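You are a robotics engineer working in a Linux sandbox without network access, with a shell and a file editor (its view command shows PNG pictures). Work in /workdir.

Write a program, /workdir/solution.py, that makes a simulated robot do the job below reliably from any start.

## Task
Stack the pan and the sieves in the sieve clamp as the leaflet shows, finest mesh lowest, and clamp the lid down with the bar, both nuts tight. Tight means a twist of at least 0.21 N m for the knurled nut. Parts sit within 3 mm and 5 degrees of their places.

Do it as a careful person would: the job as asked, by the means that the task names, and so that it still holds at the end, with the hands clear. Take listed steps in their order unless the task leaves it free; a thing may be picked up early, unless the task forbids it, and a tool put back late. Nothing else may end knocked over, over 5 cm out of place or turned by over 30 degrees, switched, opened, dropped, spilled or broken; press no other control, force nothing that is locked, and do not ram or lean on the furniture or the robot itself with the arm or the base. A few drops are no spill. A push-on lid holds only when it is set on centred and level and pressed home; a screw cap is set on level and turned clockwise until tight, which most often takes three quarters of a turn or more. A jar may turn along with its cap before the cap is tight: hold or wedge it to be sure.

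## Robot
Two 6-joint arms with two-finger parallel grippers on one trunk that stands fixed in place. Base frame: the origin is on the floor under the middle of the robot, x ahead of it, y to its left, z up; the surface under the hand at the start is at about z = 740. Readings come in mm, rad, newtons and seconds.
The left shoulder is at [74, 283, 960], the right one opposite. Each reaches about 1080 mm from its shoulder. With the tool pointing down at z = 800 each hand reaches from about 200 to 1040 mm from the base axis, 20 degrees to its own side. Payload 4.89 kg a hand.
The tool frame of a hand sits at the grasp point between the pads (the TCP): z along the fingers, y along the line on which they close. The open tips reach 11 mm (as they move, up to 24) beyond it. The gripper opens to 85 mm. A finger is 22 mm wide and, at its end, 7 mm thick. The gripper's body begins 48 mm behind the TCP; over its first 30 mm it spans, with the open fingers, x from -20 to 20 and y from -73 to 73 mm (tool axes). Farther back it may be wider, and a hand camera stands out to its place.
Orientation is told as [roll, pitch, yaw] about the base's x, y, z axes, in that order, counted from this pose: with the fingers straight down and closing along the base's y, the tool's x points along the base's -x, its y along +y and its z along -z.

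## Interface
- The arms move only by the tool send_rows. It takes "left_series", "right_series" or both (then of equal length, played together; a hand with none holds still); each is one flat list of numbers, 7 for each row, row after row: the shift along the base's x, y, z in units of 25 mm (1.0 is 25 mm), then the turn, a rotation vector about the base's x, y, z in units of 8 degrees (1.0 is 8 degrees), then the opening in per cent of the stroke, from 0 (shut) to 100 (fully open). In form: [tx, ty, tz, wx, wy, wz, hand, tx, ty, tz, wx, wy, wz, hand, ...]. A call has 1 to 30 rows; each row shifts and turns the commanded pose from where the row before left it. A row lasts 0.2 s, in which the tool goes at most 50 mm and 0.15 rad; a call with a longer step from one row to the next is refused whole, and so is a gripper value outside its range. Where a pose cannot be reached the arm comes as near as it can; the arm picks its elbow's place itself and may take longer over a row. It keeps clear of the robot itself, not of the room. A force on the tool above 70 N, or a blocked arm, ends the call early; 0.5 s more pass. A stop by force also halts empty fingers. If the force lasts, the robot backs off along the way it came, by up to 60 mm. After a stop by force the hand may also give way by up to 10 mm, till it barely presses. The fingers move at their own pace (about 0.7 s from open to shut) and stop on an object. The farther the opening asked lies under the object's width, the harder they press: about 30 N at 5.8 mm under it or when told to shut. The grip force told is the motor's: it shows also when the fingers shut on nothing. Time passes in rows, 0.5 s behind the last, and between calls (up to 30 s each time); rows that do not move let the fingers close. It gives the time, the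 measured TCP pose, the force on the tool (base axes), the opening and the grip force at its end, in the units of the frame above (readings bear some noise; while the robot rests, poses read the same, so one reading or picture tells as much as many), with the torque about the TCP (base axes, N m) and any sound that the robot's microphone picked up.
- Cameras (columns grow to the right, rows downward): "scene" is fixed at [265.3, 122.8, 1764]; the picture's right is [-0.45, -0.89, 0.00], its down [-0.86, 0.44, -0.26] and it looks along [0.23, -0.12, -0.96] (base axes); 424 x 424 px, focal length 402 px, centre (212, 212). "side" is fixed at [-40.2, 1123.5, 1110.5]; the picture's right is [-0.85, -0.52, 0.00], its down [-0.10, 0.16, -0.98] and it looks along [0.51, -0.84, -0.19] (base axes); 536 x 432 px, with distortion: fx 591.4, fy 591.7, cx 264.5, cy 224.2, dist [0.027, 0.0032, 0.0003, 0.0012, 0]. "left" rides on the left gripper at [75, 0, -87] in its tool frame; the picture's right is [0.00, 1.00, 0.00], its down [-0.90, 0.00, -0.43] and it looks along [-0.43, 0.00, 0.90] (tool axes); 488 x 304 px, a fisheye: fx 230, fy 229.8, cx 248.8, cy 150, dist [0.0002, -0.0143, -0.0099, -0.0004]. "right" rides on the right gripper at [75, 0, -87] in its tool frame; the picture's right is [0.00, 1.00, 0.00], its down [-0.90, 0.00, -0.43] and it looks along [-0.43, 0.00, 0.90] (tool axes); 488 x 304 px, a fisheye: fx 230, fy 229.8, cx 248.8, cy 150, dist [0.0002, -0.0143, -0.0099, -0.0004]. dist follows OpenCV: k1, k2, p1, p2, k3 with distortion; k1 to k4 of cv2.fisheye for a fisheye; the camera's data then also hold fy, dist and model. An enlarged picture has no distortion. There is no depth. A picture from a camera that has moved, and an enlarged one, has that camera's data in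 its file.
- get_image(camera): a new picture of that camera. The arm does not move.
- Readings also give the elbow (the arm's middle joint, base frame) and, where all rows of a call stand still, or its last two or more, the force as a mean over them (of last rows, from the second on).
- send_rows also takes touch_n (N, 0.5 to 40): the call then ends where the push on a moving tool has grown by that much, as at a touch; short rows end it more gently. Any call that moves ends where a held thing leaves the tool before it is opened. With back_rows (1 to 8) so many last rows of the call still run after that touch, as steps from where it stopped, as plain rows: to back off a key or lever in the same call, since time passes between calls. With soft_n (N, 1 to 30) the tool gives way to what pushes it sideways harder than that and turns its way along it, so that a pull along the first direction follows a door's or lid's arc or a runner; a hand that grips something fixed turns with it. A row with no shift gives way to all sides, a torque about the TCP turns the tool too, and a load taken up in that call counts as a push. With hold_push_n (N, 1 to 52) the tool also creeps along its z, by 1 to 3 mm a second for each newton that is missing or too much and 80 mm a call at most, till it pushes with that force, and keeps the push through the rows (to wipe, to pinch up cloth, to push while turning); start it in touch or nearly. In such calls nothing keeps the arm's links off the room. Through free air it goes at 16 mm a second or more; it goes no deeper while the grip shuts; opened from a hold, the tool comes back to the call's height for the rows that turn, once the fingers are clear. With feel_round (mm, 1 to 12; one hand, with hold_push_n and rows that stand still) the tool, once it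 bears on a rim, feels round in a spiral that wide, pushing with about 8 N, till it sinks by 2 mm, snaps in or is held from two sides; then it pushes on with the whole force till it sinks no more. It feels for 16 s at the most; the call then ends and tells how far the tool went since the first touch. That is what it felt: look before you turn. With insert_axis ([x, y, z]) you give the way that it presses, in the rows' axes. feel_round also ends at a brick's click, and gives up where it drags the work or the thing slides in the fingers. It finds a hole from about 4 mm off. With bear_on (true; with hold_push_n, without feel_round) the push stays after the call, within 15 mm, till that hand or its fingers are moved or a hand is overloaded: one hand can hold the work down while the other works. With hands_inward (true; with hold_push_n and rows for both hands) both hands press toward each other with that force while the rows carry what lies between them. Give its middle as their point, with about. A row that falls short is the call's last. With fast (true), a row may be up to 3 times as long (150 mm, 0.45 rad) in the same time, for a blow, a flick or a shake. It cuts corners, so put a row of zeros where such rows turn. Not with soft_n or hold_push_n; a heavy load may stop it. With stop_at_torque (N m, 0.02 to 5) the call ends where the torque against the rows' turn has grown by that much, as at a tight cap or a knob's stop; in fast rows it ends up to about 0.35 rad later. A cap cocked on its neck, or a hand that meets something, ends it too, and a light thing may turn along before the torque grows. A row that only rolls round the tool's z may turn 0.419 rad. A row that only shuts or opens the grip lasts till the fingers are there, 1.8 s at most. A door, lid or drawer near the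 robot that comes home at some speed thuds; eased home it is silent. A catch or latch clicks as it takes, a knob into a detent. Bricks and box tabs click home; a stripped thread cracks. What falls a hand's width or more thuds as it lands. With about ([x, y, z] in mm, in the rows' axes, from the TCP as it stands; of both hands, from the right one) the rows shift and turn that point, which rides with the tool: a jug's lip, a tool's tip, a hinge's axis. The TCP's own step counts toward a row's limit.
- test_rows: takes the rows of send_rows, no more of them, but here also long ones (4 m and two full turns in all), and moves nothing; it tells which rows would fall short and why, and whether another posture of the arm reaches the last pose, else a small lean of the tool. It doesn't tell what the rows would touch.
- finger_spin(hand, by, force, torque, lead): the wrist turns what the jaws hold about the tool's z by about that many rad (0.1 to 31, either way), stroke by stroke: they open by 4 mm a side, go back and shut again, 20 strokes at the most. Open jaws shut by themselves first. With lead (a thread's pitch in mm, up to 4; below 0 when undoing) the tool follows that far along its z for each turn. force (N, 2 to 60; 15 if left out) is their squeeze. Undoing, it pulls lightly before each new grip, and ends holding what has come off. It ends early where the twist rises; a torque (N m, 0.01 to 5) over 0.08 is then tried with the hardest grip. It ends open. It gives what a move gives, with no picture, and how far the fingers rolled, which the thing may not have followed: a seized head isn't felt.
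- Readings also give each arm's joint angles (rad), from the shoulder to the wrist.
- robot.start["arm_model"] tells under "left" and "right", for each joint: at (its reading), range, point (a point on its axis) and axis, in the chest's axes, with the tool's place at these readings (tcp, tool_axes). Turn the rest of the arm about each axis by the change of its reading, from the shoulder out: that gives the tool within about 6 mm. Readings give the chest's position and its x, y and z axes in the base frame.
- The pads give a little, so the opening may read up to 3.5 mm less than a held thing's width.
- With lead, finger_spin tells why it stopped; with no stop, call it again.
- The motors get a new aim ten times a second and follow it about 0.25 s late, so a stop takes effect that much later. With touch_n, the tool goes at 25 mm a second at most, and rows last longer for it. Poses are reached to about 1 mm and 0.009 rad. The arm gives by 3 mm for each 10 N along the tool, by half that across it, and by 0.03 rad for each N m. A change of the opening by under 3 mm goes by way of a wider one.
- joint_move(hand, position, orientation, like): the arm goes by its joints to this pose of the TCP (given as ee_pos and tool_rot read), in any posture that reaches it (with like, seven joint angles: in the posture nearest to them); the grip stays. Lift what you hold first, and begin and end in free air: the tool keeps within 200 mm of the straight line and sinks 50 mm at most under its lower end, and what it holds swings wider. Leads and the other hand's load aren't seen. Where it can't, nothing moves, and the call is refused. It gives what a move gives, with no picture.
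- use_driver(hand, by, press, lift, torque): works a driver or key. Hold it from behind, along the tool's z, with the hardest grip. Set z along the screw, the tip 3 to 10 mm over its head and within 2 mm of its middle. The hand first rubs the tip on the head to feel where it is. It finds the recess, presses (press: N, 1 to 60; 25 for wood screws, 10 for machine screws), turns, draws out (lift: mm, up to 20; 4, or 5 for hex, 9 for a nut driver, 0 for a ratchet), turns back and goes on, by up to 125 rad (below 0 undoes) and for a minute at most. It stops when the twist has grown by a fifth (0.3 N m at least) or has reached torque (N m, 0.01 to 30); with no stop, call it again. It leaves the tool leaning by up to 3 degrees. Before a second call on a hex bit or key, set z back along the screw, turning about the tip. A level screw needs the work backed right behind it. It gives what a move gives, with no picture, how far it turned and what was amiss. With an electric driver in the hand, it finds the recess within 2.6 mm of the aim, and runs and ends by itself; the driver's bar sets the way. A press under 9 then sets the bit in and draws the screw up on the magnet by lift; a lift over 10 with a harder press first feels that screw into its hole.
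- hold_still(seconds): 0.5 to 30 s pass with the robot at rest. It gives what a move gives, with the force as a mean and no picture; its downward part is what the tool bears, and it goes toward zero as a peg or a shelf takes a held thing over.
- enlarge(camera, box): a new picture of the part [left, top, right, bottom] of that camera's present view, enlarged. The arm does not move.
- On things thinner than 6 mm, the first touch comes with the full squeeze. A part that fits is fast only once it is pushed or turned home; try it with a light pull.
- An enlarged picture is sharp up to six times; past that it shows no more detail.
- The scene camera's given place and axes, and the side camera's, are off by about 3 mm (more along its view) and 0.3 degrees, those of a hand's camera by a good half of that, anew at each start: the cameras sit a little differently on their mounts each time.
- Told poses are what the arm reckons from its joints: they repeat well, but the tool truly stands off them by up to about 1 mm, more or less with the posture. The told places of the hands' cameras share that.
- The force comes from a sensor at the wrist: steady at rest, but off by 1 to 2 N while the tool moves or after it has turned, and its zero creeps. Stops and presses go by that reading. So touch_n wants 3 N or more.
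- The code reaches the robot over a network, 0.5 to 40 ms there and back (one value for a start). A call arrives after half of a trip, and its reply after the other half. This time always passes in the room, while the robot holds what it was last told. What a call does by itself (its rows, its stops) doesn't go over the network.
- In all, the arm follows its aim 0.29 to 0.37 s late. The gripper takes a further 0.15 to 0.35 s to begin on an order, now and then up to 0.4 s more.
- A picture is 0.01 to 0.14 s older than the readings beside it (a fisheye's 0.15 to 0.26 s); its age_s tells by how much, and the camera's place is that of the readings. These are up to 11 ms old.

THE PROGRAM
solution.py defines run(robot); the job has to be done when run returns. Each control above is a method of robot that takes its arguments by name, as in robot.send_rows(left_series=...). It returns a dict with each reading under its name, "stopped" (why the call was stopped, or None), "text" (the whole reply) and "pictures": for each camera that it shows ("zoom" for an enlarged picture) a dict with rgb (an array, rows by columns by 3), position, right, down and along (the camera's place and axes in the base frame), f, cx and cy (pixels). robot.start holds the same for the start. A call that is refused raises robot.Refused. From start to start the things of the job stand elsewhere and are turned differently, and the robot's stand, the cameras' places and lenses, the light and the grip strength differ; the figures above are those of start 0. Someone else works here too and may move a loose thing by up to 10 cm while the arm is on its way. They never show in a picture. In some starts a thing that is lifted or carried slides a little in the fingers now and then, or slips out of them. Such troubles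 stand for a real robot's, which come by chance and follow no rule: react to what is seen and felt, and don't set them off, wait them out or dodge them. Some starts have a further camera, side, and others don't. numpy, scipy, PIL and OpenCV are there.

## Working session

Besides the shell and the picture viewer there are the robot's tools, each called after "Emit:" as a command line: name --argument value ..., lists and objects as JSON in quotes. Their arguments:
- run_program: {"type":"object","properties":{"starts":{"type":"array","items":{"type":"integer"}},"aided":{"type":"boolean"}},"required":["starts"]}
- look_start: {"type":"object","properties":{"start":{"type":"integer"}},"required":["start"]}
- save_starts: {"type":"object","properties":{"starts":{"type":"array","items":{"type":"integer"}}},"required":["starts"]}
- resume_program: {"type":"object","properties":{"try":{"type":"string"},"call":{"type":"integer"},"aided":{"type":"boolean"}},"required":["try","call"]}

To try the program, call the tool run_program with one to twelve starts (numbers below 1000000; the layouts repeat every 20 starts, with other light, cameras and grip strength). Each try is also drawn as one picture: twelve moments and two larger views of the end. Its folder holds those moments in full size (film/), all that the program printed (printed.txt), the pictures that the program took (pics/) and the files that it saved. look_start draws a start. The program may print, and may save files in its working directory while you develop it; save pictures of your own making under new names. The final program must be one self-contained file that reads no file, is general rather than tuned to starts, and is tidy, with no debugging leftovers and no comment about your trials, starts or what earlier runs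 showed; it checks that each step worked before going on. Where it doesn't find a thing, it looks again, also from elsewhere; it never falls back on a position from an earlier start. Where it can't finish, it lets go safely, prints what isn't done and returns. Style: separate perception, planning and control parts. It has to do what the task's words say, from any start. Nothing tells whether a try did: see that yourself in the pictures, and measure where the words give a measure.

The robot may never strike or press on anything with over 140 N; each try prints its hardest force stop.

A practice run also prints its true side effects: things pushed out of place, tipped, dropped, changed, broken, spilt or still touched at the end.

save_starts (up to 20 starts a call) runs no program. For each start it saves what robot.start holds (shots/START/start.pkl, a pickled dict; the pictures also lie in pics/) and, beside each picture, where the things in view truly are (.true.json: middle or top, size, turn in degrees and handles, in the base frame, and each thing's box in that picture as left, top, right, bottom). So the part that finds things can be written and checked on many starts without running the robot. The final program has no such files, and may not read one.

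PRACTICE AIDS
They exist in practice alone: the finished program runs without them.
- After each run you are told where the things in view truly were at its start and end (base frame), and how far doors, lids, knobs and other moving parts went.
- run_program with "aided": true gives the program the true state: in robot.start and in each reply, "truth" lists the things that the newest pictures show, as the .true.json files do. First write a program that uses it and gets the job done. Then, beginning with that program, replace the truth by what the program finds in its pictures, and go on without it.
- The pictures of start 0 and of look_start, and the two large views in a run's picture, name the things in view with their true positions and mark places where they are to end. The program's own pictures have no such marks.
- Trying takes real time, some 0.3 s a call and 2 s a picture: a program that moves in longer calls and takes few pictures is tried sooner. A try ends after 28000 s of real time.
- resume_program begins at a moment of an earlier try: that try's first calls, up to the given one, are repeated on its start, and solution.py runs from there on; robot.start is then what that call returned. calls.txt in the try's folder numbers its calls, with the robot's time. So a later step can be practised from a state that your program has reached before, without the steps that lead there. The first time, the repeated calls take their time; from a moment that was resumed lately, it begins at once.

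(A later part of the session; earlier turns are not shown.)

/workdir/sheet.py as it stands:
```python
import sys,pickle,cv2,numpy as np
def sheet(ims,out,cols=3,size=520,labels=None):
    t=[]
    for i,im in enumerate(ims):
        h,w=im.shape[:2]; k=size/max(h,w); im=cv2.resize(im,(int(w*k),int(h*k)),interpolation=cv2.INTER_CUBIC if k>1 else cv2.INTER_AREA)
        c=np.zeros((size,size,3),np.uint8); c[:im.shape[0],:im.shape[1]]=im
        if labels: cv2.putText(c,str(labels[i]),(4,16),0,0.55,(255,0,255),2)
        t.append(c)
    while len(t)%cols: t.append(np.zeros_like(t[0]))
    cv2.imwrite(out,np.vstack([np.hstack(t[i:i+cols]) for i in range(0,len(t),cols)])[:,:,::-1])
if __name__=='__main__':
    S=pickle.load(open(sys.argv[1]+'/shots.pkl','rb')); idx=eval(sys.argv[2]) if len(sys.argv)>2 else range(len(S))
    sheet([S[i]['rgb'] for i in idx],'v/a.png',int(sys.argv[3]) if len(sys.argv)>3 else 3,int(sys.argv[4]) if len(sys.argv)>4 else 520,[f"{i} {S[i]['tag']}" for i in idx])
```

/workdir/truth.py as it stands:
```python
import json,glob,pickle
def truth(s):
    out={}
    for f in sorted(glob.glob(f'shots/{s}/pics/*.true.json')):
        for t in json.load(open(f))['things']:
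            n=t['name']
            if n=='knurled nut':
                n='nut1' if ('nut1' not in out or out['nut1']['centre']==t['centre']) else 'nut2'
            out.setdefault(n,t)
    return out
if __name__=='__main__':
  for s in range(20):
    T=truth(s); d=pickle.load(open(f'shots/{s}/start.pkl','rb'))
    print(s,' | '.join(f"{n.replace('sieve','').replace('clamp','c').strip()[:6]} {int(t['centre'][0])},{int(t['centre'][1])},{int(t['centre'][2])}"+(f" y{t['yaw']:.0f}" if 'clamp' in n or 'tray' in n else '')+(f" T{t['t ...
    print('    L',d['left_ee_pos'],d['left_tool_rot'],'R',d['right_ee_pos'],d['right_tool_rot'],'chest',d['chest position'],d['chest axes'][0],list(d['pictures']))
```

```bash
cd /workdir && ls && wc -l src/*.py && cat build.sh && cat src/40_survey.py
```

```text
__pycache__
build.sh
dev.py
ex
pics
runs
sheet.py
shots
solution.py
src
start0
truth.py
v
  208 src/10_geometry.py
  140 src/20_shapes.py
  232 src/30_fit.py
  144 src/40_survey.py
  404 src/50_planning.py
  158 src/60_hand.py
  439 src/70_job.py
 1725 total
#!/bin/bash
# build.sh [dev [mode [probe]]]
cd /workdir; cat src/*.py > solution.py; [ "$1" = dev ] && sed "s/^#MODE#/MODE='${2:-plain}'; PROBE=${3:-False}/" ex/hooks.py >> solution.py; python3 -m py_compile solution.py && wc -l solution.py
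# ======================================================================================
# Perception: finding the things on the table
# ======================================================================================

class Plan:
    """The edges and colours that some views show on a level plane, on a grid whose rows run along x."""

    def __init__(self, views, low, high, z, cell=2.0):
        self.cell = cell
        self.points = np.stack(np.broadcast_arrays(
            np.arange(low[0], high[0], cell)[:, None], np.arange(low[1], high[1], cell), z), -1)
        self.field = np.zeros((*self.points.shape[:2], 2), np.float32)
        self.colours = np.zeros(self.points.shape, np.float32)
        coarse, cover = self.points[::3, ::3], np.zeros(self.points.shape[:2], np.float32)
        for view in views:
            seen = view.shows(coarse.reshape(-1, 3)).reshape(coarse.shape[:2]).astype(np.uint8)
            seen = cv2.resize(cv2.erode(seen, np.ones((2, 2))), self.field.shape[1::-1]) > 0
            if seen.any():
                box = tuple(slice(index.min(), index.max() + 1) for index in seen.nonzero())
                pixels = cell * view.scale(self.points[seen].mean(0))
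                tone = sample(blur(view.tone, 0.3 * pixels), view.project(self.points[box]))
                self.field[box] += edge_field(tone) * seen[box][..., None]
                self.colours[seen] = tone[seen[box]] - view.grey
                cover += seen
        self.field = blur(self.field / np.maximum(cover, 1)[..., None], 0.7)

    def match(self, shape, yaw):
        """For each cell, how well the shape's edges are met with the shape standing there."""
        points, ways = (values @ turn(UP * yaw).T for values in shape.edges(UP * 1e4))
        level = np.abs(ways[:, 2]) < 0.5
        cells, ways = np.round(points[level, :2] / self.cell).astype(int), ways[level]
        half = np.abs(cells).max(0)
        kernel = np.zeros((*(2 * half + 1), 2), np.float32)
        doubled = np.stack([ways[:, 0] ** 2 - ways[:, 1] ** 2, -2 * ways[:, 0] * ways[:, 1]], 1)
        np.add.at(kernel, tuple((cells + half).T), doubled / len(cells))
        return sum(cv2.filter2D(self.field[..., i], -1, kernel[..., i], borderType=cv2.BORDER_CONSTANT)
                   for i in (0, 1))

    def candidates(self, shape, yaws, apart, count):
        """The best matches as (score, frame), no two of them nearer than `apart`."""
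        scores = np.array([self.match(shape, yaw) for yaw in yaws])
        return [(score, Frame.upright(*self.points[i, j], yaws[scores[:, i, j].argmax()]))
                for score, i, j in self.peaks(scores.max(0), apart, count)]

    def peaks(self, scores, apart, count):
        """The highest scores as (score, row, column), no two of them nearer than `apart`."""
        scores, found = scores.astype(np.float32), []
        for _ in range(count):
            i, j = np.unravel_index(scores.argmax(), scores.shape)
            found.append((scores[i, j], i, j))
            cv2.circle(scores, (int(j), int(i)), int(apart / self.cell), -1, -1)
        return found


def colour_of(kind, frame, views):
    """A thing's log colour against the grey of its surroundings, or None if it is not in view."""
    points, readings = frame.to_world(kind.patches), []
    for view in views:
        seen = points[view.shows(points)]
        if len(seen):
            readings.append(sample(view.tone, view.project(seen)) - view.grey)
    return np.median(np.vstack(readings), 0) if readings else None


def colour_mismatch(name, colour):
    """How unlike this thing's colour a reading is; 0.4 lies between the two nearest sieves."""
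    if colour is None:
        return 9.0
    chroma = colour @ np.array([[1, -1, 0], np.array([1, 1, -2]) / np.sqrt(3)]).T
    chroma = unit(chroma) * np.clip((np.linalg.norm(chroma, axis=-1, keepdims=True) - 0.1) / 0.13, 0, 1)
    hue, brightness = COLOURS[name]
    expected = 0 if hue is None else heading(hue * DEG)[:2]
    return np.hypot(np.linalg.norm(chroma - expected, axis=-1), 0.5 * (colour.mean(-1) - brightness))


def has_colour(name, frame, views):
    """Whether what stands there looks like this thing, and like no other of its kind."""
    colour = colour_of(KINDS[name], frame, views)
    best = min(colour_mismatch(other, colour) for other in KINDS if KINDS[other] is KINDS[name])
    return colour_mismatch(name, colour) <= min(best, 0.45)


def find_table(views):
    return Plan(views, (100, -1100), (1400, 1100), TABLE_Z, 4.0).candidates(TABLE, [0], 30, 1)[0][1]


def find_leaflet(view, table):
    back = table @ Frame(np.array([205.0, 0, 2]), LEAFLET_LEAN)
    fit = fit_shape(LEAFLET, back, [view], np.array([90, 330, 1, 0, 0, 0.14]))
    return fit.frame if fit.good(0.7, 100) else None


def is_apart(point, places, distance):
    return all(np.hypot(*(point - place)[:2]) > distance for place in places)


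def find_things(names, views, table, taken):
    """The frames of those of the named things that the views show, away from the taken places."""
    found = {}
    for kind in dict.fromkeys(KINDS[name] for name in names):
        wanted = [name for name in names if KINDS[name] is kind]
        ground = TABLE_Z + (TRAY_FLOOR / 2 if wanted[0] in PARTS else 0)
        plan = Plan(views, table.p - TABLE_HALF, table.p + TABLE_HALF, ground + kind.height)
        yaws = np.arange(-kind.period / 2, kind.period / 2, 4.5 / kind.radius) if kind.period else [0.0]
        places = [] if kind is TRAY_KIND else [*taken, *(frame.p for frame in found.values())]
        spread = leeway(xy=12, yaw=0.05 * bool(kind.period))
        fits = [fit_shape(kind.shape, frame, views, spread, tries=1)
                for score, frame in plan.candidates(kind.shape, yaws, min(kind.radius, 60), len(wanted) + 9)
                if score > kind.least_support - 0.1 and is_apart(frame.p, places, min(0.6 * kind.radius, 30))]
        fits = [fit for fit in fits if fit.good(kind.least_support, 20)]
        colours = [colour_of(kind, fit.frame, views) for fit in fits]
        mismatch = np.array([[colour_mismatch(name, colour) for colour in colours] for name in wanted])
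        later = 0.001 * np.arange(len(wanted))[:, None]     # of two alike, the one needed first is left missing
        cost = np.where(mismatch < 0.35, mismatch - later - [fit.support for fit in fits], 9)
        found.update({wanted[i]: fits[j].frame for i, j in zip(*linear_sum_assignment(cost)) if cost[i, j] < 9})
    return found


def find_blots(name, views, table, taken):
    """Frames at the largest patches of a part's colour away from the taken places; it may lie there toppled."""
    kind = KINDS[name]
    plan = Plan(views, table.p - TABLE_HALF, table.p + TABLE_HALF, TABLE_Z + kind.width / 2)
    alike = colour_mismatch(name, plan.colours) < (0.2 if COLOURS[name][0] is None else 0.4)
    shares = blur(alike.astype(np.float32), kind.width / 2 / plan.cell)
    points = [plan.points[i, j] for share, i, j in plan.peaks(shares, kind.width, 8) if share > 0.06]
    return [Frame.upright(x, y, TABLE_Z + kind.height) for x, y, z in points if is_apart((x, y, z), taken, 30)][:3]


def turned_to_labels(frame, view):
    """A sieve's frame turned so that its white labels lie on its y axis; unchanged if its wall is hidden."""
    spokes = ring(1.0, 0.0, 360)
    wall = frame.to_world([38.2 * spokes - UP * depth for depth in (2, 6, 7.5, 10, 12.5, 15, 16, 19.5)])
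    facing = (spokes * unit(frame.to_local(view.camera.p) * [1, 1, 0] - 38 * spokes)).sum(1)
    weight = np.clip(facing - 0.2, 0, 0.5) * view.shows(wall[0]) * view.shows(wall[-1])
    if weight.sum() < 15:
        return frame
    whiteness = sample(view.tone, view.project(wall)).min(2)
    contrast = np.sort(whiteness[1:-1], 0)[-2] - whiteness[[0, -1]].min(0)
    angles, yaws = np.arange(360) * DEG, np.arange(-90, 90) * DEG
    labelled = np.abs(wrap(angles - yaws[:, None] - np.pi / 2, np.pi)) < LABEL_SPAN / 2
    score = labelled @ (weight * np.clip((contrast - 0.25) / 0.1, -1, 1))
    return frame.spun(yaws[np.argmax(score - np.abs(yaws))])
```

```bash
cd /workdir && cat ex/t4.py && cat dev.py && cat ex/edit.py
```

```text
exec(open('dev.py').read())
from multiprocessing import Pool
cv2.setNumThreads(1)
def ft(views):
    scores=0
    for view in views:
        plan=Plan([view],(100,-1100),(1400,1100),TABLE_Z,4.0)
        bright=cv2.dilate(np.clip((plan.colours.mean(2)+TH)/0.15,0,1),np.ones((5,5)))
        plan.field*=bright[...,None]
        scores=scores+plan.match(TABLE,0)
    return [(s,plan.points[i,j]) for s,i,j in plan.peaks(scores,30,2)]
TH=float(sys.argv[1])
def one(s):
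    out=[]
    S=load(100+s)
    sets=[[S[4]],[S[4],S[1],S[3]]]+[[pickle.load(open(f'shots/{k}/start.pkl','rb'))['pictures'][c] for c in ('scene','left','right')] for k in (s,160+(s or 20),180+(s or 20))]
    for pics in sets:
        c=ft([View(p) for p in pics])
        out.append(f"{c[0][1][0]:.0f},{c[0][1][1]:.0f} {c[0][0]:.2f}/{c[1][0]:.2f}")
    return f'{s} '+' | '.join(out)
print('\n'.join(Pool(2).map(one,range(20))))
import glob,pickle,sys,time
src=''.join(open(f).read() for f in sorted(glob.glob('/workdir/src/*.py')))
open('/workdir/v/_all.py','w').write(src)
exec(compile(src,'/workdir/v/_all.py','exec'))
sys.path.insert(0,'/workdir')
from sheet import sheet
from truth import truth
np.set_printoptions(precision=2,suppress=True,linewidth=200)
def overlay(view,items,k=2,gamma=0.8):
    im=cv2.resize((255*(view.rgb/255.)**gamma).astype('u1'),None,fx=k,fy=k,interpolation=cv2.INTER_CUBIC)
    for shape,frame in items:
        P,n=view.edges(shape,frame)
        for u in view.project(P): cv2.circle(im,tuple(int(round(((c+.5)*k-.5)*4)) for c in u),5,(255,0,255),-1,cv2.LINE_AA,2)
    return im
def toolframe(read,h): return Frame(np.array(read[h+"_ee_pos"]),Rotation.from_euler("xyz",read[h+"_tool_rot"]).as_matrix())
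def load(s): return pickle.load(open(sorted(glob.glob(f'/workdir/runs/*_start{s}/shots.pkl'))[-1],'rb'))
def getlog(run):
    run=sorted(glob.glob(f'/workdir/runs/{run}*'))[-1]
    L,P=pickle.load(open(run+'/log.pkl','rb')); return L,P
def logview(e,P,i=0):
    idx,cam,bl=e['views'][i]
    return View(P[idx],Frame(*cam),[(Shape([Solid(**d) for d in sol]),Frame(*f)) for n,sol,f in bl])
def logshape(e):
    if e['shape']!='CLAMP+': return globals()[e['shape']]
    b=Bench(Frame.upright(0,0,0)); b.stacked=e['stacked']; return b.loaded_clamp()
def showfits(run,ids,cols=3,size=520,gamma=0.8,out='v/a.png',bare=False):
    L,P=getlog(run); ims=[]
    for i in ids:
        e=L[i]; v=logview(e,P); ims.append(overlay(v,[] if bare else [(logshape(e),Frame(*e['fit']))],gamma=gamma))
    sheet(ims,out,cols,size,[f"{i} {L[i]['who']} {L[i]['support']:.2f}" for i in ids])
def sub(path, pairs):
    s=open(path).read()
    for a,b in pairs:
        assert s.count(a)==1,(path,a,s.count(a))
        s=s.replace(a,b)
    open(path,'w').write(s)
def cut(path,start,end,new):
    s=open(path).read(); i=s.index(start); j=s.index(end,i) if end else len(s)
    open(path,'w').write(s[:i]+new+s[j:])
```

```bash
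cd /workdir && cat src/10_geometry.py src/20_shapes.py
```

```text
import copy
import itertools
from dataclasses import dataclass, field, replace

import cv2
import numpy as np
from scipy.optimize import linear_sum_assignment
from scipy.spatial.transform import Rotation

# ======================================================================================
# Geometry (mm and rad throughout)
# ======================================================================================

UP = np.array([0.0, 0.0, 1.0])
DEG = np.pi / 180


def turn(vector):
    """Rotation matrix (or matrices) of a rotation vector."""
    return Rotation.from_rotvec(vector).as_matrix()


def unit(vector):
    return vector / np.maximum(np.linalg.norm(vector, axis=-1, keepdims=True), 1e-9)


def wrap(angle, period=2 * np.pi):
    return (angle + period / 2) % period - period / 2


def heading(angle):
    return np.array([np.cos(angle), np.sin(angle), 0.0])


def lean_to(axis):
    """The level rotation vector that takes the vertical to this axis."""
    pivot = np.cross(UP, axis)
    if np.linalg.norm(pivot) < 1e-9:
        return np.array([0.0 if axis[2] > 0 else np.pi, 0.0, 0.0])
    return unit(pivot) * np.arccos(np.clip(axis[2], -1, 1))


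@dataclass
class Frame:
    """A rigid pose: the origin p and the axes, which are the columns of R."""
    p: np.ndarray
    R: np.ndarray = field(default_factory=lambda: np.eye(3))

    @staticmethod
    def upright(x, y, z, yaw=0.0):
        return Frame(np.array([x, y, z], float), turn(UP * yaw))

    def __matmul__(self, other):
        return Frame(self.p + self.R @ other.p, self.R @ other.R)

    def inverse(self):
        return Frame(-self.R.T @ self.p, self.R.T)

    def to_world(self, points):
        return self.p + np.asarray(points, float) @ self.R.T

    def to_local(self, points):
        return (np.asarray(points, float) - self.p) @ self.R

    def shifted(self, offset):
        return Frame(self.p + offset, self.R)

    def nudged(self, step):
        """Shifted by step[:3] and turned about its origin by step[3:], in world axes."""
        return Frame(self.p + step[:3], turn(step[3:]) @ self.R)

    def spun(self, angle):
        """Turned about its own z axis."""
        return Frame(self.p, self.R @ turn(UP * angle))

    def raised(self, height):
        """Shifted along its own z axis."""
        return self.shifted(self.axis * height)

    def levelled(self, limit=np.pi):
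        """Set upright, if it leans by less than the limit."""
        return Frame.upright(*self.p, self.yaw) if self.tilt <= limit else self

    def unrolled(self, limit):
        """Rolled about its own x axis until its y axis is level, if that takes less than the limit."""
        roll = np.arctan2(self.R[2, 1], self.R[2, 2])
        return Frame(self.p, self.R @ turn([-roll, 0, 0])) if abs(roll) <= limit else self

    def step_to(self, other):
        """The step by which this frame is nudged onto another."""
        return np.concatenate([other.p - self.p, Rotation.from_matrix(other.R @ self.R.T).as_rotvec()])

    @property
    def axis(self):
        return self.R[:, 2]

    @property
    def tilt(self):
        return np.arccos(np.clip(self.R[2, 2], -1, 1))

    @property
    def yaw(self):
        level = turn(-lean_to(self.axis)) @ self.R
        return np.arctan2(level[1, 0], level[0, 0])


@dataclass
class Solid:
    """An upright cylinder (size: radius) or box (size: half lengths), with bores (x, y, radius)."""
    size: object
    z0: float
    z1: float
    x: float = 0.0
    y: float = 0.0
    bores: tuple = ()

    def distance(self, points):
        """Signed distance from the solid, its bores filled."""
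        d = points - [self.x, self.y, (self.z0 + self.z1) / 2]
        along = np.abs(d[..., 2]) - (self.z1 - self.z0) / 2
        if np.isscalar(self.size):
            q = np.stack([np.hypot(d[..., 0], d[..., 1]) - self.size, along], -1)
        else:
            q = np.concatenate([np.abs(d[..., :2]) - self.size, along[..., None]], -1)
        return np.linalg.norm(np.maximum(q, 0), axis=-1) + np.minimum(q.max(-1), 0)

    def hides(self, points, eye, grow):
        """Which points are hidden from the eye by this solid, grown by that much all round."""
        start = points - [self.x, self.y, 0]
        length = np.linalg.norm(eye - points, axis=1)
        way = (eye - points) / length[:, None]

        def slab(i, low, high):
            rate = np.where(np.abs(way[:, i]) < 1e-9, 1e-9, way[:, i])
            a, b = (low - start[:, i]) / rate, (high - start[:, i]) / rate
            return np.minimum(a, b), np.maximum(a, b)

        def tube(x, y, radius):
            s = start[:, :2] - [x, y]
            a = np.maximum((way[:, :2] ** 2).sum(1), 1e-9)
            b = (s * way[:, :2]).sum(1)
            root = np.sqrt(np.maximum(b * b - a * ((s * s).sum(1) - radius ** 2), 0))
            return (-b - root) / a, (-b + root) / a

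        spans = [(0 * length, length), slab(2, self.z0 - grow, self.z1 + grow)]
        if np.isscalar(self.size):
            spans.append(tube(0, 0, self.size + grow))
        else:
            spans += [slab(i, -half - grow, half + grow) for i, half in enumerate(self.size)]
        low, high = np.max([s[0] for s in spans], 0), np.min([s[1] for s in spans], 0)
        inside = np.maximum(high - low, 0)
        for x, y, radius in self.bores:
            a, b = tube(x, y, radius - grow)
            inside -= np.maximum(np.minimum(high, b) - np.maximum(low, a), 0)
        return inside > 0.05


@dataclass
class Shape:
    """A thing's solids, and the edges by which it is recognised."""
    solids: list
    circles: list = ()     # (x, y, z, radius), level
    lines: list = ()       # (from, to)
    walls: list = ()       # (x, y, z0, z1, radius): upright cylinders, seen by their outlines
    spacing: float = 3.0

    def edges(self, eye):
        """Points on the edges that can be seen from the eye, and the edges' directions there."""
        lines = [np.array(line, float) for line in self.lines]
        for x, y, z0, z1, radius in self.walls:
            reach = np.hypot(eye[0] - x, eye[1] - y)
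            if reach > radius + 1:
                for side in (-1, 1):
                    angle = np.arctan2(eye[1] - y, eye[0] - x) + side * np.arccos(radius / reach)
                    foot = [x, y, 0] + radius * heading(angle)
                    lines.append(np.array([foot + UP * z0, foot + UP * z1]))
        points, ways = [], []
        for a, b in lines:
            n = max(1, int(np.linalg.norm(b - a) / self.spacing))
            points.append(a + np.outer((np.arange(n) + 0.5) / n, b - a))
            ways.append(np.tile(unit(b - a), (n, 1)))
        for x, y, z, radius in self.circles:
            spokes = ring(1.0, 0.0, max(16, int(2 * np.pi * radius / self.spacing)))
            points.append([x, y, z] + radius * spokes)
            ways.append(np.cross(UP, spokes))
        points, ways = np.vstack(points), np.vstack(ways)
        seen = ~self.hides(points, eye, -0.3)
        return points[seen], ways[seen]

    def hides(self, points, eye, grow):
        hidden = np.zeros(len(points), bool)
        for solid in self.solids:
            hidden |= solid.hides(points, eye, grow)
        return hidden


def outline(half_x, half_y, z):
    """The four sides of a level rectangle."""
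    corners = [(half_x, half_y, z), (-half_x, half_y, z), (-half_x, -half_y, z), (half_x, -half_y, z)]
    return list(zip(corners, corners[1:] + corners[:1]))


def ring(radius, z, count):
    """Points evenly spread round a level circle."""
    angles = np.linspace(0, 2 * np.pi, count, endpoint=False)
    return np.stack([radius * np.cos(angles), radius * np.sin(angles), np.full(count, z)], 1)


# ======================================================================================
# The things of the job. A thing's frame lies in the middle of its top face.
# ======================================================================================

TABLE_Z = 740.0
TABLE_HALF = np.array([430.0, 625.0, 0.0])
TRAY_FLOOR, PLATE_HEIGHT = 4.0, 18.0
ROD_X, ROD_HEIGHT = 62.0, 188.0
THREAD_PITCH = 1.25

SIEVE = Shape(
    [Solid(38, -22, 0, bores=((0, 0, 35),)), Solid(35, -20, -19), Solid(34.5, -28, -20, bores=((0, 0, 31.25),))],
    circles=[(0, 0, 0, 38), (0, 0, 0, 35), (0, 0, -22, 38),
             (0, 0, -26, 34.5), (0, 0, -28, 33), (0, 0, -27.5, 31.25), (0, 0, -20.5, 31.25)],
    walls=[(0, 0, -22, 0, 38)])
LID = Shape(
    [Solid(38, -3, 0), Solid(34.5, -9, -3), Solid(8, 0, 25)],
    circles=[(0, 0, 0, 38), (0, 0, -3, 38), (0, 0, 25, 8)],
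    walls=[(0, 0, 2, 25, 8)])
BAR_HOLES = ((-ROD_X, 0, 5.25), (0, 0, 10), (ROD_X, 0, 5.25))
BAR = Shape(
    [Solid((76, 15), -12, 0, bores=BAR_HOLES)],
    circles=[(x, y, 0, radius) for x, y, radius in BAR_HOLES],
    lines=outline(76, 15, 0) + outline(76, 15, -12))
NUT = Shape(
    [Solid(15, -11, 0, bores=((0, 0, 4.3),)), Solid(9, -17, -11)],
    circles=[(0, 0, 0, 15), (0, 0, -11, 15), (0, 0, 0, 4.3), (0, 0, -17, 9), (0, 0, -17, 5.4)],
    walls=[(0, 0, -11, 0, 15), (0, 0, -17, -11, 9)], spacing=1.5)
RODS = [Solid(4, 0, ROD_HEIGHT, x=side * ROD_X) for side in (-1, 1)]
CLAMP = Shape(
    [Solid((85, 58), -14, 0), Solid(40, 0, 5.5, bores=((0, 0, 35),)), *RODS],
    circles=[(0, 0, 5.5, 40), (0, 0, 5.5, 35)],
    lines=outline(85, 58, 0) + outline(85, 58, -14),
    walls=[(side * ROD_X, 0, 10, 168, 4) for side in (-1, 1)], spacing=4)
ROD_TIP = Shape(
    [Solid(3.1, -3, 0), Solid(4, -40, -3)],
    circles=[(0, 0, 0, 3.1), (0, 0, -3, 4)],
    walls=[(0, 0, -13, -3, 4)], spacing=0.7)
ROD_TIP_IN_BAR = replace(ROD_TIP, circles=[*ROD_TIP.circles, (0, 0, -14, 5.25)])
TRAY = Shape(
    [Solid((165, 122.5), -11, -7)]
    + [Solid((165, 2), -7, 0, y=side * 120.5) for side in (-1, 1)]
    + [Solid((2, 122.5), -7, 0, x=side * 163) for side in (-1, 1)]
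    + [Solid((18, 5), -7, 2, x=-119, y=side * 36) for side in (-1, 1)],
    lines=outline(160.5, 118, 0), spacing=8)
TABLE = Shape([], lines=outline(*TABLE_HALF), spacing=4)

# The leaflet's frame lies in its sheet, in the middle of the lower edge, with x up the sheet.
LEAFLET_LEAN = turn([0, -60 * DEG, 0])
LEAFLET = Shape(
    [Solid((150, 210), -3, 0, x=150)],
    lines=[((x, -210, 0), (x, 210, 0)) for x in (0, 95, 182, 269, 300)]
    + [((0, y, 0), (300, y, 0)) for y in (-210, 210)]
    + [((95, y, 0), (269, y, 0)) for y in (-121, -40, 40, 121)], spacing=10)
LEAFLET_BULK = Solid((150, 210), -70, 0, x=150)


@dataclass(eq=False)
class Kind:
    """What is alike for things of one shape."""
    shape: Shape
    height: float                # of the frame over the thing's underside
    radius: float                # of a sphere that holds the thing
    patches: np.ndarray          # points on its surface at which its colour is read
    period: float = 0.0          # of its look as it is turned; 0 if it is round
    width: float = 0.0           # between the pads
    opening: float = 0.0         # of the fingers round it
    grip_depths: tuple = ()      # of the fingertips under the frame, the best first
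    tilt_noise: float = 0.0      # a measured tilt under this counts as none
    least_support: float = 0.55  # of a fit in the scene camera's pictures
    toppled: tuple = ()          # (tilt, height of the frame) of the other ways in which it can lie

    @property
    def rests(self):
        return ((0.0, self.height), *self.toppled)


TOPPLED_TILT = 30 * DEG
SIEVE_KIND = Kind(SIEVE, 28, 46, ring(36.5, 0, 48), width=76, opening=85, grip_depths=(19, 13),
                  tilt_noise=1.5 * DEG, toppled=((17 * DEG, 36), (34 * DEG, 42), (90 * DEG, 38), (180 * DEG, 0)))
LID_KIND = Kind(LID, 9, 44, ring(34, 0, 24), width=16, opening=36, grip_depths=(-4,), tilt_noise=2.5 * DEG)
BAR_KIND = Kind(BAR, 12, 80, np.array([(x, y, 0) for x in (-45, -30, 30, 45) for y in (-7, 0, 7)]),
                period=np.pi, width=30, opening=40, grip_depths=(10, 7), tilt_noise=0.7 * DEG)
NUT_KIND = Kind(NUT, 17, 24, ring(10, 0, 16), width=30, opening=40, grip_depths=(13, 8),
                tilt_noise=4 * DEG, toppled=((45 * DEG, 18.4), (90 * DEG, 15), (180 * DEG, 0)))
CLAMP_KIND = Kind(CLAMP, PLATE_HEIGHT, 110, ring(1, 0, 24) * [78, 52, 0], period=np.pi, least_support=0.42)
TRAY_KIND = Kind(TRAY, 11, 210, np.array([(x, y, -7) for x in range(-140, 141, 40) for y in (-100, 0, 100)]),
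                 period=np.pi)

SIEVES = ("pan", "purple sieve", "blue sieve", "green sieve", "yellow sieve", "orange sieve", "red sieve")
NUTS = ("first nut", "second nut")
TRAYS = ("first tray", "second tray")
PARTS = (*SIEVES, "lid", "bar", *NUTS)
KINDS = {"clamp": CLAMP_KIND, **dict.fromkeys(SIEVES, SIEVE_KIND), "lid": LID_KIND, "bar": BAR_KIND,
         **dict.fromkeys(NUTS, NUT_KIND), **dict.fromkeys(TRAYS, TRAY_KIND)}

# Hue in degrees (None for grey) and log brightness, both against the table.
COLOURS = {"pan": (None, -0.9), "purple sieve": (-65, -0.55), "blue sieve": (-113, -0.55),
           "green sieve": (171, -0.55), "yellow sieve": (81, -0.3), "orange sieve": (57, -0.45),
           "red sieve": (31, -0.6), "lid": (None, 0.1), "bar": (None, -0.05), "clamp": (-140, -0.65),
           **dict.fromkeys(NUTS, (76, -0.5)), **dict.fromkeys(TRAYS, (None, -0.33))}

# Where the parts sit over the clamp's plate. A nut's seat is on the rod's tip, before it is turned.
NEST_DEPTH, NEST_PLAY = 6.0, 0.4
BAR_TOP = 175.0
NUT_TRAVEL = 7.3
SEATS = {**{name: Frame.upright(0, 0, 28 + 22 * level) for level, name in enumerate(SIEVES)},
         "lid": Frame.upright(0, 0, BAR_TOP - 12), "bar": Frame.upright(0, 0, BAR_TOP),
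         **{name: Frame.upright(side * ROD_X, 0, BAR_TOP + 17 + NUT_TRAVEL) for name, side in zip(NUTS, (1, -1))}}
LABEL_SPAN = 52 * DEG   # a sieve has two labels, on its +y and its -y side

# ======================================================================================
# The gripper. Its frame lies at the TCP, with z back along the fingers and the camera at -x.
# ======================================================================================

FULL_OPENING = 85.0
CAMERA_PLACE = np.array([-75.0, 0.0, 87.0])
OPEN_FINGERS = Shape([], spacing=1.0, lines=[
    [(x, side * y, z) for x, y, z in line] for side in (-1, 1) for line in (
        [(11, 42.6, 25.5), (11, 42.6, -4)], [(5, 42.6, -10.9), (-5, 42.6, -10.9)],
        [(-11, 44, 25.5), (-11, 44, -5)], [(-11, 49.1, 25.5), (-11, 49.1, -3)],
        [(-11, 44.5, 26.55), (-11, 48.6, 26.55)],
        [(-10.25, 14.6, 48.6), (-10.25, 7.86, 48.6)], [(-10.25, 7.86, 48.6), (-10.25, 0, 50.7)])])


def tip_reach(opening):
    """How far the fingertips reach beyond the TCP."""
    return np.interp(opening, [0, 16, 30, 45, 60, 76, 85], [24, 24, 23.2, 21.6, 18.8, 14.5, 11])


def gripper_shape(opening):
    """What of the gripper can hide things from its own camera."""
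    tip, solids = -tip_reach(opening), [Solid((12, 16), 48, 60), Solid(37.5, 67, 200)]
    for side in (-1, 1):
        solids += [Solid((11, 3.5), tip, tip + 38, y=side * (opening / 2 + 3.5)),
                   Solid((8, 5), tip + 6, tip + 50, y=side * (opening / 2 + 11)),
                   Solid((20, 25), tip + 44, 93, y=side * (opening / 4 + 30))]
    return Shape(solids)
```

```bash
cd /workdir && cat src/30_fit.py src/60_hand.py
```

```text
# ======================================================================================
# Perception: fitting shapes to pictures
# ======================================================================================

def sample(image, uv):
    """Image values at sub-pixel places uv (..., 2)."""
    flat = uv.reshape(-1, 2).astype(np.float32)
    grid = np.zeros((-(-len(flat) // 512) * 512, 2), np.float32)
    grid[:len(flat)] = flat
    values = cv2.remap(image, grid.reshape(-1, 512, 2), None, cv2.INTER_LINEAR)
    return values.reshape(len(grid), -1)[:len(flat)].reshape(uv.shape[:-1] + image.shape[2:])


def blur(image, sigma):
    return cv2.GaussianBlur(image, (0, 0), sigma)


def edge_field(tone):
    """The edge direction at each pixel, as a vector at twice its angle whose length tends to one."""
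    gx, gy = (cv2.Sobel(tone, cv2.CV_32F, dx, dy) / 8 for dx, dy in ((1, 0), (0, 1)))
    xx, yy, xy = (gx * gx).sum(2), (gy * gy).sum(2), (gx * gy).sum(2)
    energy = xx + yy
    floor = max(8 * np.median(energy[energy > 0]), 0.02 ** 2)
    return np.dstack([xx - yy, 2 * xy]) / (energy + floor)[..., None]


def told_camera(picture):
    axes = np.column_stack([picture[name] for name in ("right", "down", "along")])
    return Frame(np.array(picture["position"], float), Rotation.from_matrix(axes).as_matrix())


class View:
    """A picture with its camera. `blockers` are the (shape, frame) pairs that may hide things in it."""

    def __init__(self, picture, camera=None, blockers=()):
        self.rgb = picture["rgb"]
        self.camera = camera or told_camera(picture)
        self.focal = np.array([picture["f"], picture.get("fy", picture["f"])])
        self.centre = np.array([picture["cx"], picture["cy"]]) - 0.5
        self.fisheye = picture["dist"] if picture.get("model") == "fisheye" else None
        self.size = np.array(self.rgb.shape[1::-1])
        self.blockers = list(blockers)
        self.smooth = blur(self.rgb.astype(np.float32) + 25, 0.8)
        self.tone = np.log(self.smooth)
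        self.grey = np.percentile(self.tone[::8, ::8].reshape(-1, 3), 70, axis=0)
        self.field = edge_field(self.tone)

    def within(self, frame):
        """This view in the axes of a frame."""
        view = copy.copy(self)
        view.camera = frame.inverse() @ self.camera
        view.blockers = [(shape, frame.inverse() @ place) for shape, place in self.blockers]
        return view

    def project(self, points):
        local = self.camera.to_local(points)
        flat = local[..., :2] / np.maximum(local[..., 2:], 1e-3)
        if self.fisheye is not None:
            radius = np.maximum(np.linalg.norm(flat, axis=-1, keepdims=True), 1e-9)
            angle = np.minimum(np.arctan(radius), 1.3)
            flat = flat / radius * angle * np.polyval([*self.fisheye[::-1], 1], angle ** 2)
        return self.centre + self.focal * flat

    def scale(self, point):
        """Pixels to the millimetre at this point."""
        return self.focal[0] / max(self.camera.to_local(point)[2], 1.0)

    def shows(self, points, border=3):
        uv = self.project(points)
        seen = ((uv > border) & (uv < self.size - 1 - border)).all(1)
        for shape, frame in self.blockers:
            seen &= ~shape.hides(frame.to_local(points), frame.to_local(self.camera.p), 1.0)
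        return seen

    def edges(self, shape, frame, border=3):
        """The shape's visible edge points in world axes, and the edges' normals in the picture."""
        points, ways = shape.edges(frame.to_local(self.camera.p))
        points, ways = frame.to_world(points), ways @ frame.R.T
        seen = self.shows(points, border)
        points, ways = points[seen], ways[seen]
        along = unit(self.project(points + 0.1 * ways) - self.project(points))
        return points, along[:, ::-1] * [1, -1]


@dataclass
class Fit:
    frame: Frame
    support: float   # the share of the visible edge points at which the pictures have an edge
    count: int       # how many edge points were visible

    def good(self, support=0.65, count=30):
        return self.support >= support and self.count >= count


def leeway(xy=0.0, z=0.0, tilt=0.0, yaw=0.0):
    """How far a pose may be off: shifts along x, y, z and turns about them."""
    return np.array([xy, xy, z, tilt, tilt, yaw], float)


def edge_scores(shape, frame, views, steps, softness):
    """How well the edges match the pictures for each of many small steps from this frame."""
    total, count = np.zeros(len(steps)), 0
    turns = turn(steps[:, 3:])
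    for view in views:
        points, normals = view.edges(shape, frame, -np.abs(steps[:, :3]).max() * view.scale(frame.p))
        stride = max(1, len(points) // 160)
        points, normals = points[::stride], normals[::stride]
        if len(points):
            moved = frame.p + steps[:, None, :3] + (points - frame.p) @ turns.transpose(0, 2, 1)
            soft = blur(view.field, max(0.7, softness * view.scale(frame.p)))
            doubled = np.stack([normals[:, 0] ** 2 - normals[:, 1] ** 2, 2 * normals.prod(1)], 1)
            total += (sample(soft, view.project(moved)) * doubled).sum((1, 2))
            count += len(points)
    return total / max(count, 1)


def search(shape, frame, views, spread, rng):
    """The best match within the spread about a frame, by random steps that narrow down."""
    lever = np.array([1, 1, 1, *[np.linalg.norm(shape.edges(UP * 500)[0], axis=1).mean()] * 3])
    steps = rng.uniform(-1, 1, (1500 if spread.max() < 30 else 12000, 6)) * spread
    for softness in np.geomspace(max(1.6, spread.max() / 50), 0.3, 6):
        steps[0] = 0
        best = steps[np.argsort(-edge_scores(shape, frame, views, steps, softness))[:20]]
        frame = frame.nudged(best[0])
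        jitter = np.minimum(spread / 2, 1.3 * softness / lever)
        steps = (best - best[0])[rng.integers(len(best), size=400)] + rng.normal(size=(400, 6)) * jitter
    return frame


def edge_offsets(view, uv, normals, reach):
    """For each point, how far along its normal the likeliest edge lies (pixels), and how clear it is."""
    offsets = np.arange(-np.ceil(reach) - 2, np.ceil(reach) + 2.1, 0.5)
    line = uv[:, None] + offsets[:, None] * normals[:, None]
    along = (normals[:, ::-1] * [1, -1])[:, None]
    profile = np.mean([sample(view.smooth, line + k * along) for k in (-2, -1, 0, 1, 2)], 0)
    slope = np.linalg.norm((profile[:, 2:] - profile[:, :-2]) / profile.mean(1, keepdims=True), axis=2)
    before, middle, after = slope[:, :-2], slope[:, 1:-1], slope[:, 2:]
    offsets = offsets[2:-2]
    clear = np.where((middle >= before) & (middle > after), middle / (middle + 0.03), 0)
    rows, best = np.arange(len(uv)), (clear * np.exp(-2 * (offsets / reach) ** 2)).argmax(1)
    a, b, c = before[rows, best], middle[rows, best], after[rows, best]
    fine = np.clip(0.25 * (a - c) / np.minimum(a - 2 * b + c, -1e-9), -0.25, 0.25)
    return offsets[best] + fine, clear[rows, best]


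def refine(shape, frame, views, expected, spread):
    """Robust least squares on the distances to the nearest edges, weakly drawn to the expected frame."""
    free = spread > 0
    probes = np.diag([0.1] * 3 + [0.001] * 3)[free]
    support = np.zeros(0)
    for reach in (2.0, 1.5, 1.2, 0.9, 0.7, 0.7, 0.7):
        rates, errors, weights, matches = [], [], [], []
        for view in views:
            points, normals = view.edges(shape, frame)
            if not len(points):
                continue
            uv, scale = view.project(points), view.scale(frame.p)
            pixels = max(reach * scale, 2.5 * reach)
            offset, clear = edge_offsets(view, uv, normals, pixels)
            local = frame.to_local(points)
            rates.append(np.stack([((view.project(frame.nudged(probe).to_world(local)) - uv) * normals).sum(1)
                                   / probe.sum() for probe in probes], 1))
            errors.append(offset)
            weights.append(clear ** 2 * np.maximum(1 - (offset / pixels) ** 2, 0) ** 2)
            matches.append((np.abs(offset) < max(0.5 * scale, 1.2)) & (clear > 0.3))
        if not rates:
            break
        rates, errors, weights, support = map(np.concatenate, (rates, errors, weights, matches))
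        prior = 4 / spread[free] ** 2
        step = np.zeros(6)
        step[free] = np.linalg.solve(rates.T @ (rates * weights[:, None]) + np.diag(prior),
                                     rates.T @ (weights * errors) + prior * frame.step_to(expected)[free])
        frame = frame.nudged(step)
    return Fit(frame, support.mean() if len(support) else 0.0, len(support))


def fit_shape(shape, frame, views, spread, tries=2):
    """Where the shape stands, within about the spread of this frame."""
    rng = np.random.default_rng(0)
    starts = [frame] + [search(shape, frame, views, spread, rng) for _ in range(tries)]
    fits = [refine(shape, start, views, frame, spread) for start in starts]
    return max(fits, key=lambda fit: fit.support + 0.04 * (fit is fits[0]))


def lifted_onto(ground, shape, fit, eye):
    """The fit moved along the line of sight, in which it is least sure, till the shape is not under the ground."""
    frame = fit.frame
    lowest = frame.to_world(shape.edges(frame.to_local(frame.p - UP * 1e4))[0])[:, 2].min()
    sunk = max(ground(frame.p) - 1.5 - lowest, 0)
    return replace(fit, frame=frame.shifted((eye - frame.p) * sunk / (eye - frame.p)[2]))


def lying_poses(kind, middle, ground):
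    """(frame, spread) for each way in which a part can lie with its middle over this point."""
    for tilt, height in kind.rests if kind.toppled else ():
        aslant = 0 < tilt < np.pi
        for yaw in np.arange(8 if aslant else 1) * np.pi / 4:
            R = turn(heading(yaw) * tilt)
            place = np.append(middle[:2] + R[:2, 2] * kind.height / 2, ground(middle) + height)
            yield Frame(place, R), leeway(xy=16, z=5, tilt=0.12, yaw=0.4 * aslant)


def fit_part(kind, frame, view, ground):
    """Where a loose part lies near this frame, and in which of the ways in which it can lie."""
    def fit_from(guess, spread, tries):
        return lifted_onto(ground, kind.shape, fit_shape(kind.shape, guess, [view], spread, tries), view.camera.p)

    def evidence(fit):
        score = edge_scores(kind.shape, fit.frame, [view], np.zeros((1, 6)), 0.2)[0]
        return fit.count * (score - 0.3) + 4 * (fit is near)

    turnable = bool(kind.period or frame.tilt > TOPPLED_TILT)
    best = near = fit_from(frame, leeway(xy=16, z=9, tilt=0.1 if kind is SIEVE_KIND else 0.3, yaw=0.1 * turnable), 2)
    for _ in range(3):
        others = [fit_from(frame, leeway(xy=40, z=15, tilt=0.15, yaw=0.3 * turnable), 2)]
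        others += [fit_from(*guess, 1) for guess in lying_poses(kind, frame.raised(-kind.height / 2).p, ground)]
        best = max([best, *others], key=evidence)
        if best.good(0.88):
            break
        frame = best.frame
    return best


def sight(shape, frame, view):
    """How far a mark stands to the side of where it is expected; None if it is not made out near there."""
    fit = fit_shape(shape, frame, [view], leeway(xy=4))
    offset = fit.frame.p - frame.p
    return offset if fit.good(0.55, 20) and np.linalg.norm(offset) < 5 else None



# ======================================================================================
# Control: one hand
# ======================================================================================

class Setback(Exception):
    """A step did not work; it may be tried again."""


class Hand:
    """Moves one arm and takes its camera's pictures."""
    RESTS = {"left": Frame.upright(250, 500, 900, -np.pi / 2), "right": Frame.upright(250, -286, 900, np.pi / 2)}
    SETTLING_ROWS = 3
    STROKE = 1.2    # of one slow turn of a nut

    def __init__(self, robot, side):
        start = robot.start
        self.robot, self.side, self.reading = robot, side, start
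        chest = Frame(np.array(start["chest position"]), np.array(start["chest axes"]).T)
        self.arm = Arm(start["arm_model"][side], chest)
        self.rest = self.RESTS[side]
        self.lens = View(start["pictures"][side])
        self.lens.camera = self.pose.inverse() @ self.lens.camera
        self.opening = FULL_OPENING
        self.load = None    # the name of the held part
        self.hold = None    # its frame in the hand

    @property
    def pose(self):
        angles = self.reading[self.side + "_tool_rot"]
        return Frame(np.array(self.reading[self.side + "_ee_pos"]), Rotation.from_euler("xyz", angles).as_matrix())

    @property
    def width(self):
        return self.reading[self.side + "_width"]

    @property
    def torque(self):
        """About the vertical; positive while the hand turns something clockwise."""
        return self.reading[self.side + "_torque"][2]

    @property
    def held(self):
        return self.pose @ self.hold

    @property
    def eye(self):
        return self.pose.to_world(self.lens.camera.p)

    def body(self):
        balls = gripper_balls(self.width)
        return np.vstack([balls, load_balls(KINDS[self.load], self.hold)]) if self.load else balls

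    def send(self, steps, **options):
        """Run steps of [shift, turn] as rows. Returns why the robot stopped early, if it did."""
        grip = 100 * self.opening / FULL_OPENING
        rows = [[*(step[:3] / 25), *(step[3:] / (8 * DEG)), grip] for step in steps]
        for first in range(0, len(rows), 30):
            series = [float(value) for row in rows[first:first + 30] for value in row]
            self.reading = self.robot.send_rows(**{self.side + "_series": series}, **options)
            if self.load and self.width < KINDS[self.load].width - 6:
                name, self.load = self.load, None
                raise Setback(f"the {name} left the fingers")
            if self.reading["stopped"]:
                return self.reading["stopped"]
        return None

    def go(self, *corners, stride=40.0):
        """Go through these poses in straight lines, and come to rest at the last."""
        steps = []
        for start, goal in zip((self.pose, *corners), corners):
            p, R = self.arm.sweep(start, goal, stride, 0.13)
            turns = Rotation.from_matrix(R[1:] @ R[:-1].transpose(0, 2, 1)).as_rotvec()
            steps += [*np.hstack([np.diff(p, axis=0), turns]), np.zeros(6)]
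        stopped = self.send(steps + [np.zeros(6)] * self.SETTLING_ROWS)
        if stopped:
            raise Setback(f"the {self.side} arm was stopped: {stopped}")

    def travel(self, goal, obstacles):
        """Go to a pose by a way that keeps off the obstacles."""
        for _ in range(3):
            corners = Planner(self.arm, self.body(), obstacles).route(self.pose, goal)
            if corners is None:
                raise Setback(f"the {self.side} arm has no free way")
            self.go(*corners)
            if self.is_at(goal):
                return
        raise Setback(f"the {self.side} arm fell short")

    def is_at(self, pose):
        error = pose.inverse() @ self.pose
        return np.linalg.norm(error.p) < 4 and Rotation.from_matrix(error.R).magnitude() < 0.03

    def feel(self, shift, force):
        """Move slowly by this shift, or until the hand touches something with this force."""
        count = int(np.linalg.norm(shift) / 4) + 1
        self.send([np.append(shift / count, [0, 0, 0])] * count + [np.zeros(6)], touch_n=force)

    def press(self, force, shift=(0, 0, 0), **options):
        """Push along the fingers with this force, while sliding by the shift."""
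        count = max(5, int(np.linalg.norm(shift) / 3))
        self.send([np.append(shift, [0, 0, 0]) / count] * count, hold_push_n=force, **options)

    def set_opening(self, opening):
        changed = opening != self.opening or abs(opening - self.width) > 2
        self.opening, self.load = opening, None
        if changed:
            self.send([np.zeros(6)])

    def picture(self, box):
        reply = self.robot.enlarge(camera=self.side, box=[int(side) for side in box])
        return reply["pictures"]["zoom"]

    def look(self, points, radius, blockers=()):
        """An enlarged view of everything within this radius of the points."""
        around = np.reshape(points, (-1, 1, 3)) + radius * np.vstack([ring(1, 0, 12), UP, -UP])
        uv = self.lens.project(self.pose.to_local(around.reshape(-1, 3)))
        half = np.clip(np.ptp(uv, axis=0).max() / 2, 41, self.lens.size.min() / 2 - 1)
        middle = np.clip((uv.min(0) + uv.max(0)) / 2, half, self.lens.size - half)
        blockers = [*blockers, (gripper_shape(self.width), self.pose)]
        return View(self.picture([*(middle - half), *(middle + half)]), self.pose @ self.lens.camera, blockers)

    def calibrate(self):
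        """Find how the camera sits on the hand from how the open fingers appear in its picture."""
        self.set_opening(FULL_OPENING)
        view = self.look(self.pose.raised(20).p, 55)
        view.blockers = []
        fit = fit_shape(OPEN_FINGERS, self.pose, [view], leeway(xy=4, z=6, tilt=0.006, yaw=0.006))
        if fit.good(0.7):
            self.lens.camera = fit.frame.inverse() @ view.camera
        return fit.good(0.7)

    def spin(self, angle, torque=None):
        """Screw down what is between the fingers. Returns how far they rolled, and whether it is tight."""
        self.load, rolled = None, 0.0
        options = {"torque": torque} if torque else {}
        while angle - rolled > 0.3:
            self.reading = self.robot.finger_spin(hand=self.side, by=float(min(angle - rolled, 30)),
                                                  lead=THREAD_PITCH, **options)
            self.opening, stopped = self.width, self.reading["stopped"] or ""
            rolled += self.reading.get("fingers rolled", 0.0)
            if "twist" in stopped:
                return rolled, True
            if stopped or self.reading.get("fingers rolled", 0.0) < 0.05:
                raise Setback(f"the nut could not be turned: {stopped}")
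        return rolled, False

    def twist(self, point, torque):
        """With the TCP at this point, shut and turn slowly clockwise. Returns whether that took this torque."""
        opening = self.opening
        self.go(Frame.upright(*point, self.arm.azimuth(point) + self.STROKE / 2))
        unloaded = self.torque
        self.set_opening(0)
        rise = max(torque - (self.torque - unloaded), 0.05)
        stopped = self.send([np.append([0, 0, 0], -UP * self.STROKE / 30)] * 30, stop_at_torque=rise)
        self.set_opening(opening)
        return "torque" in (stopped or "")
```

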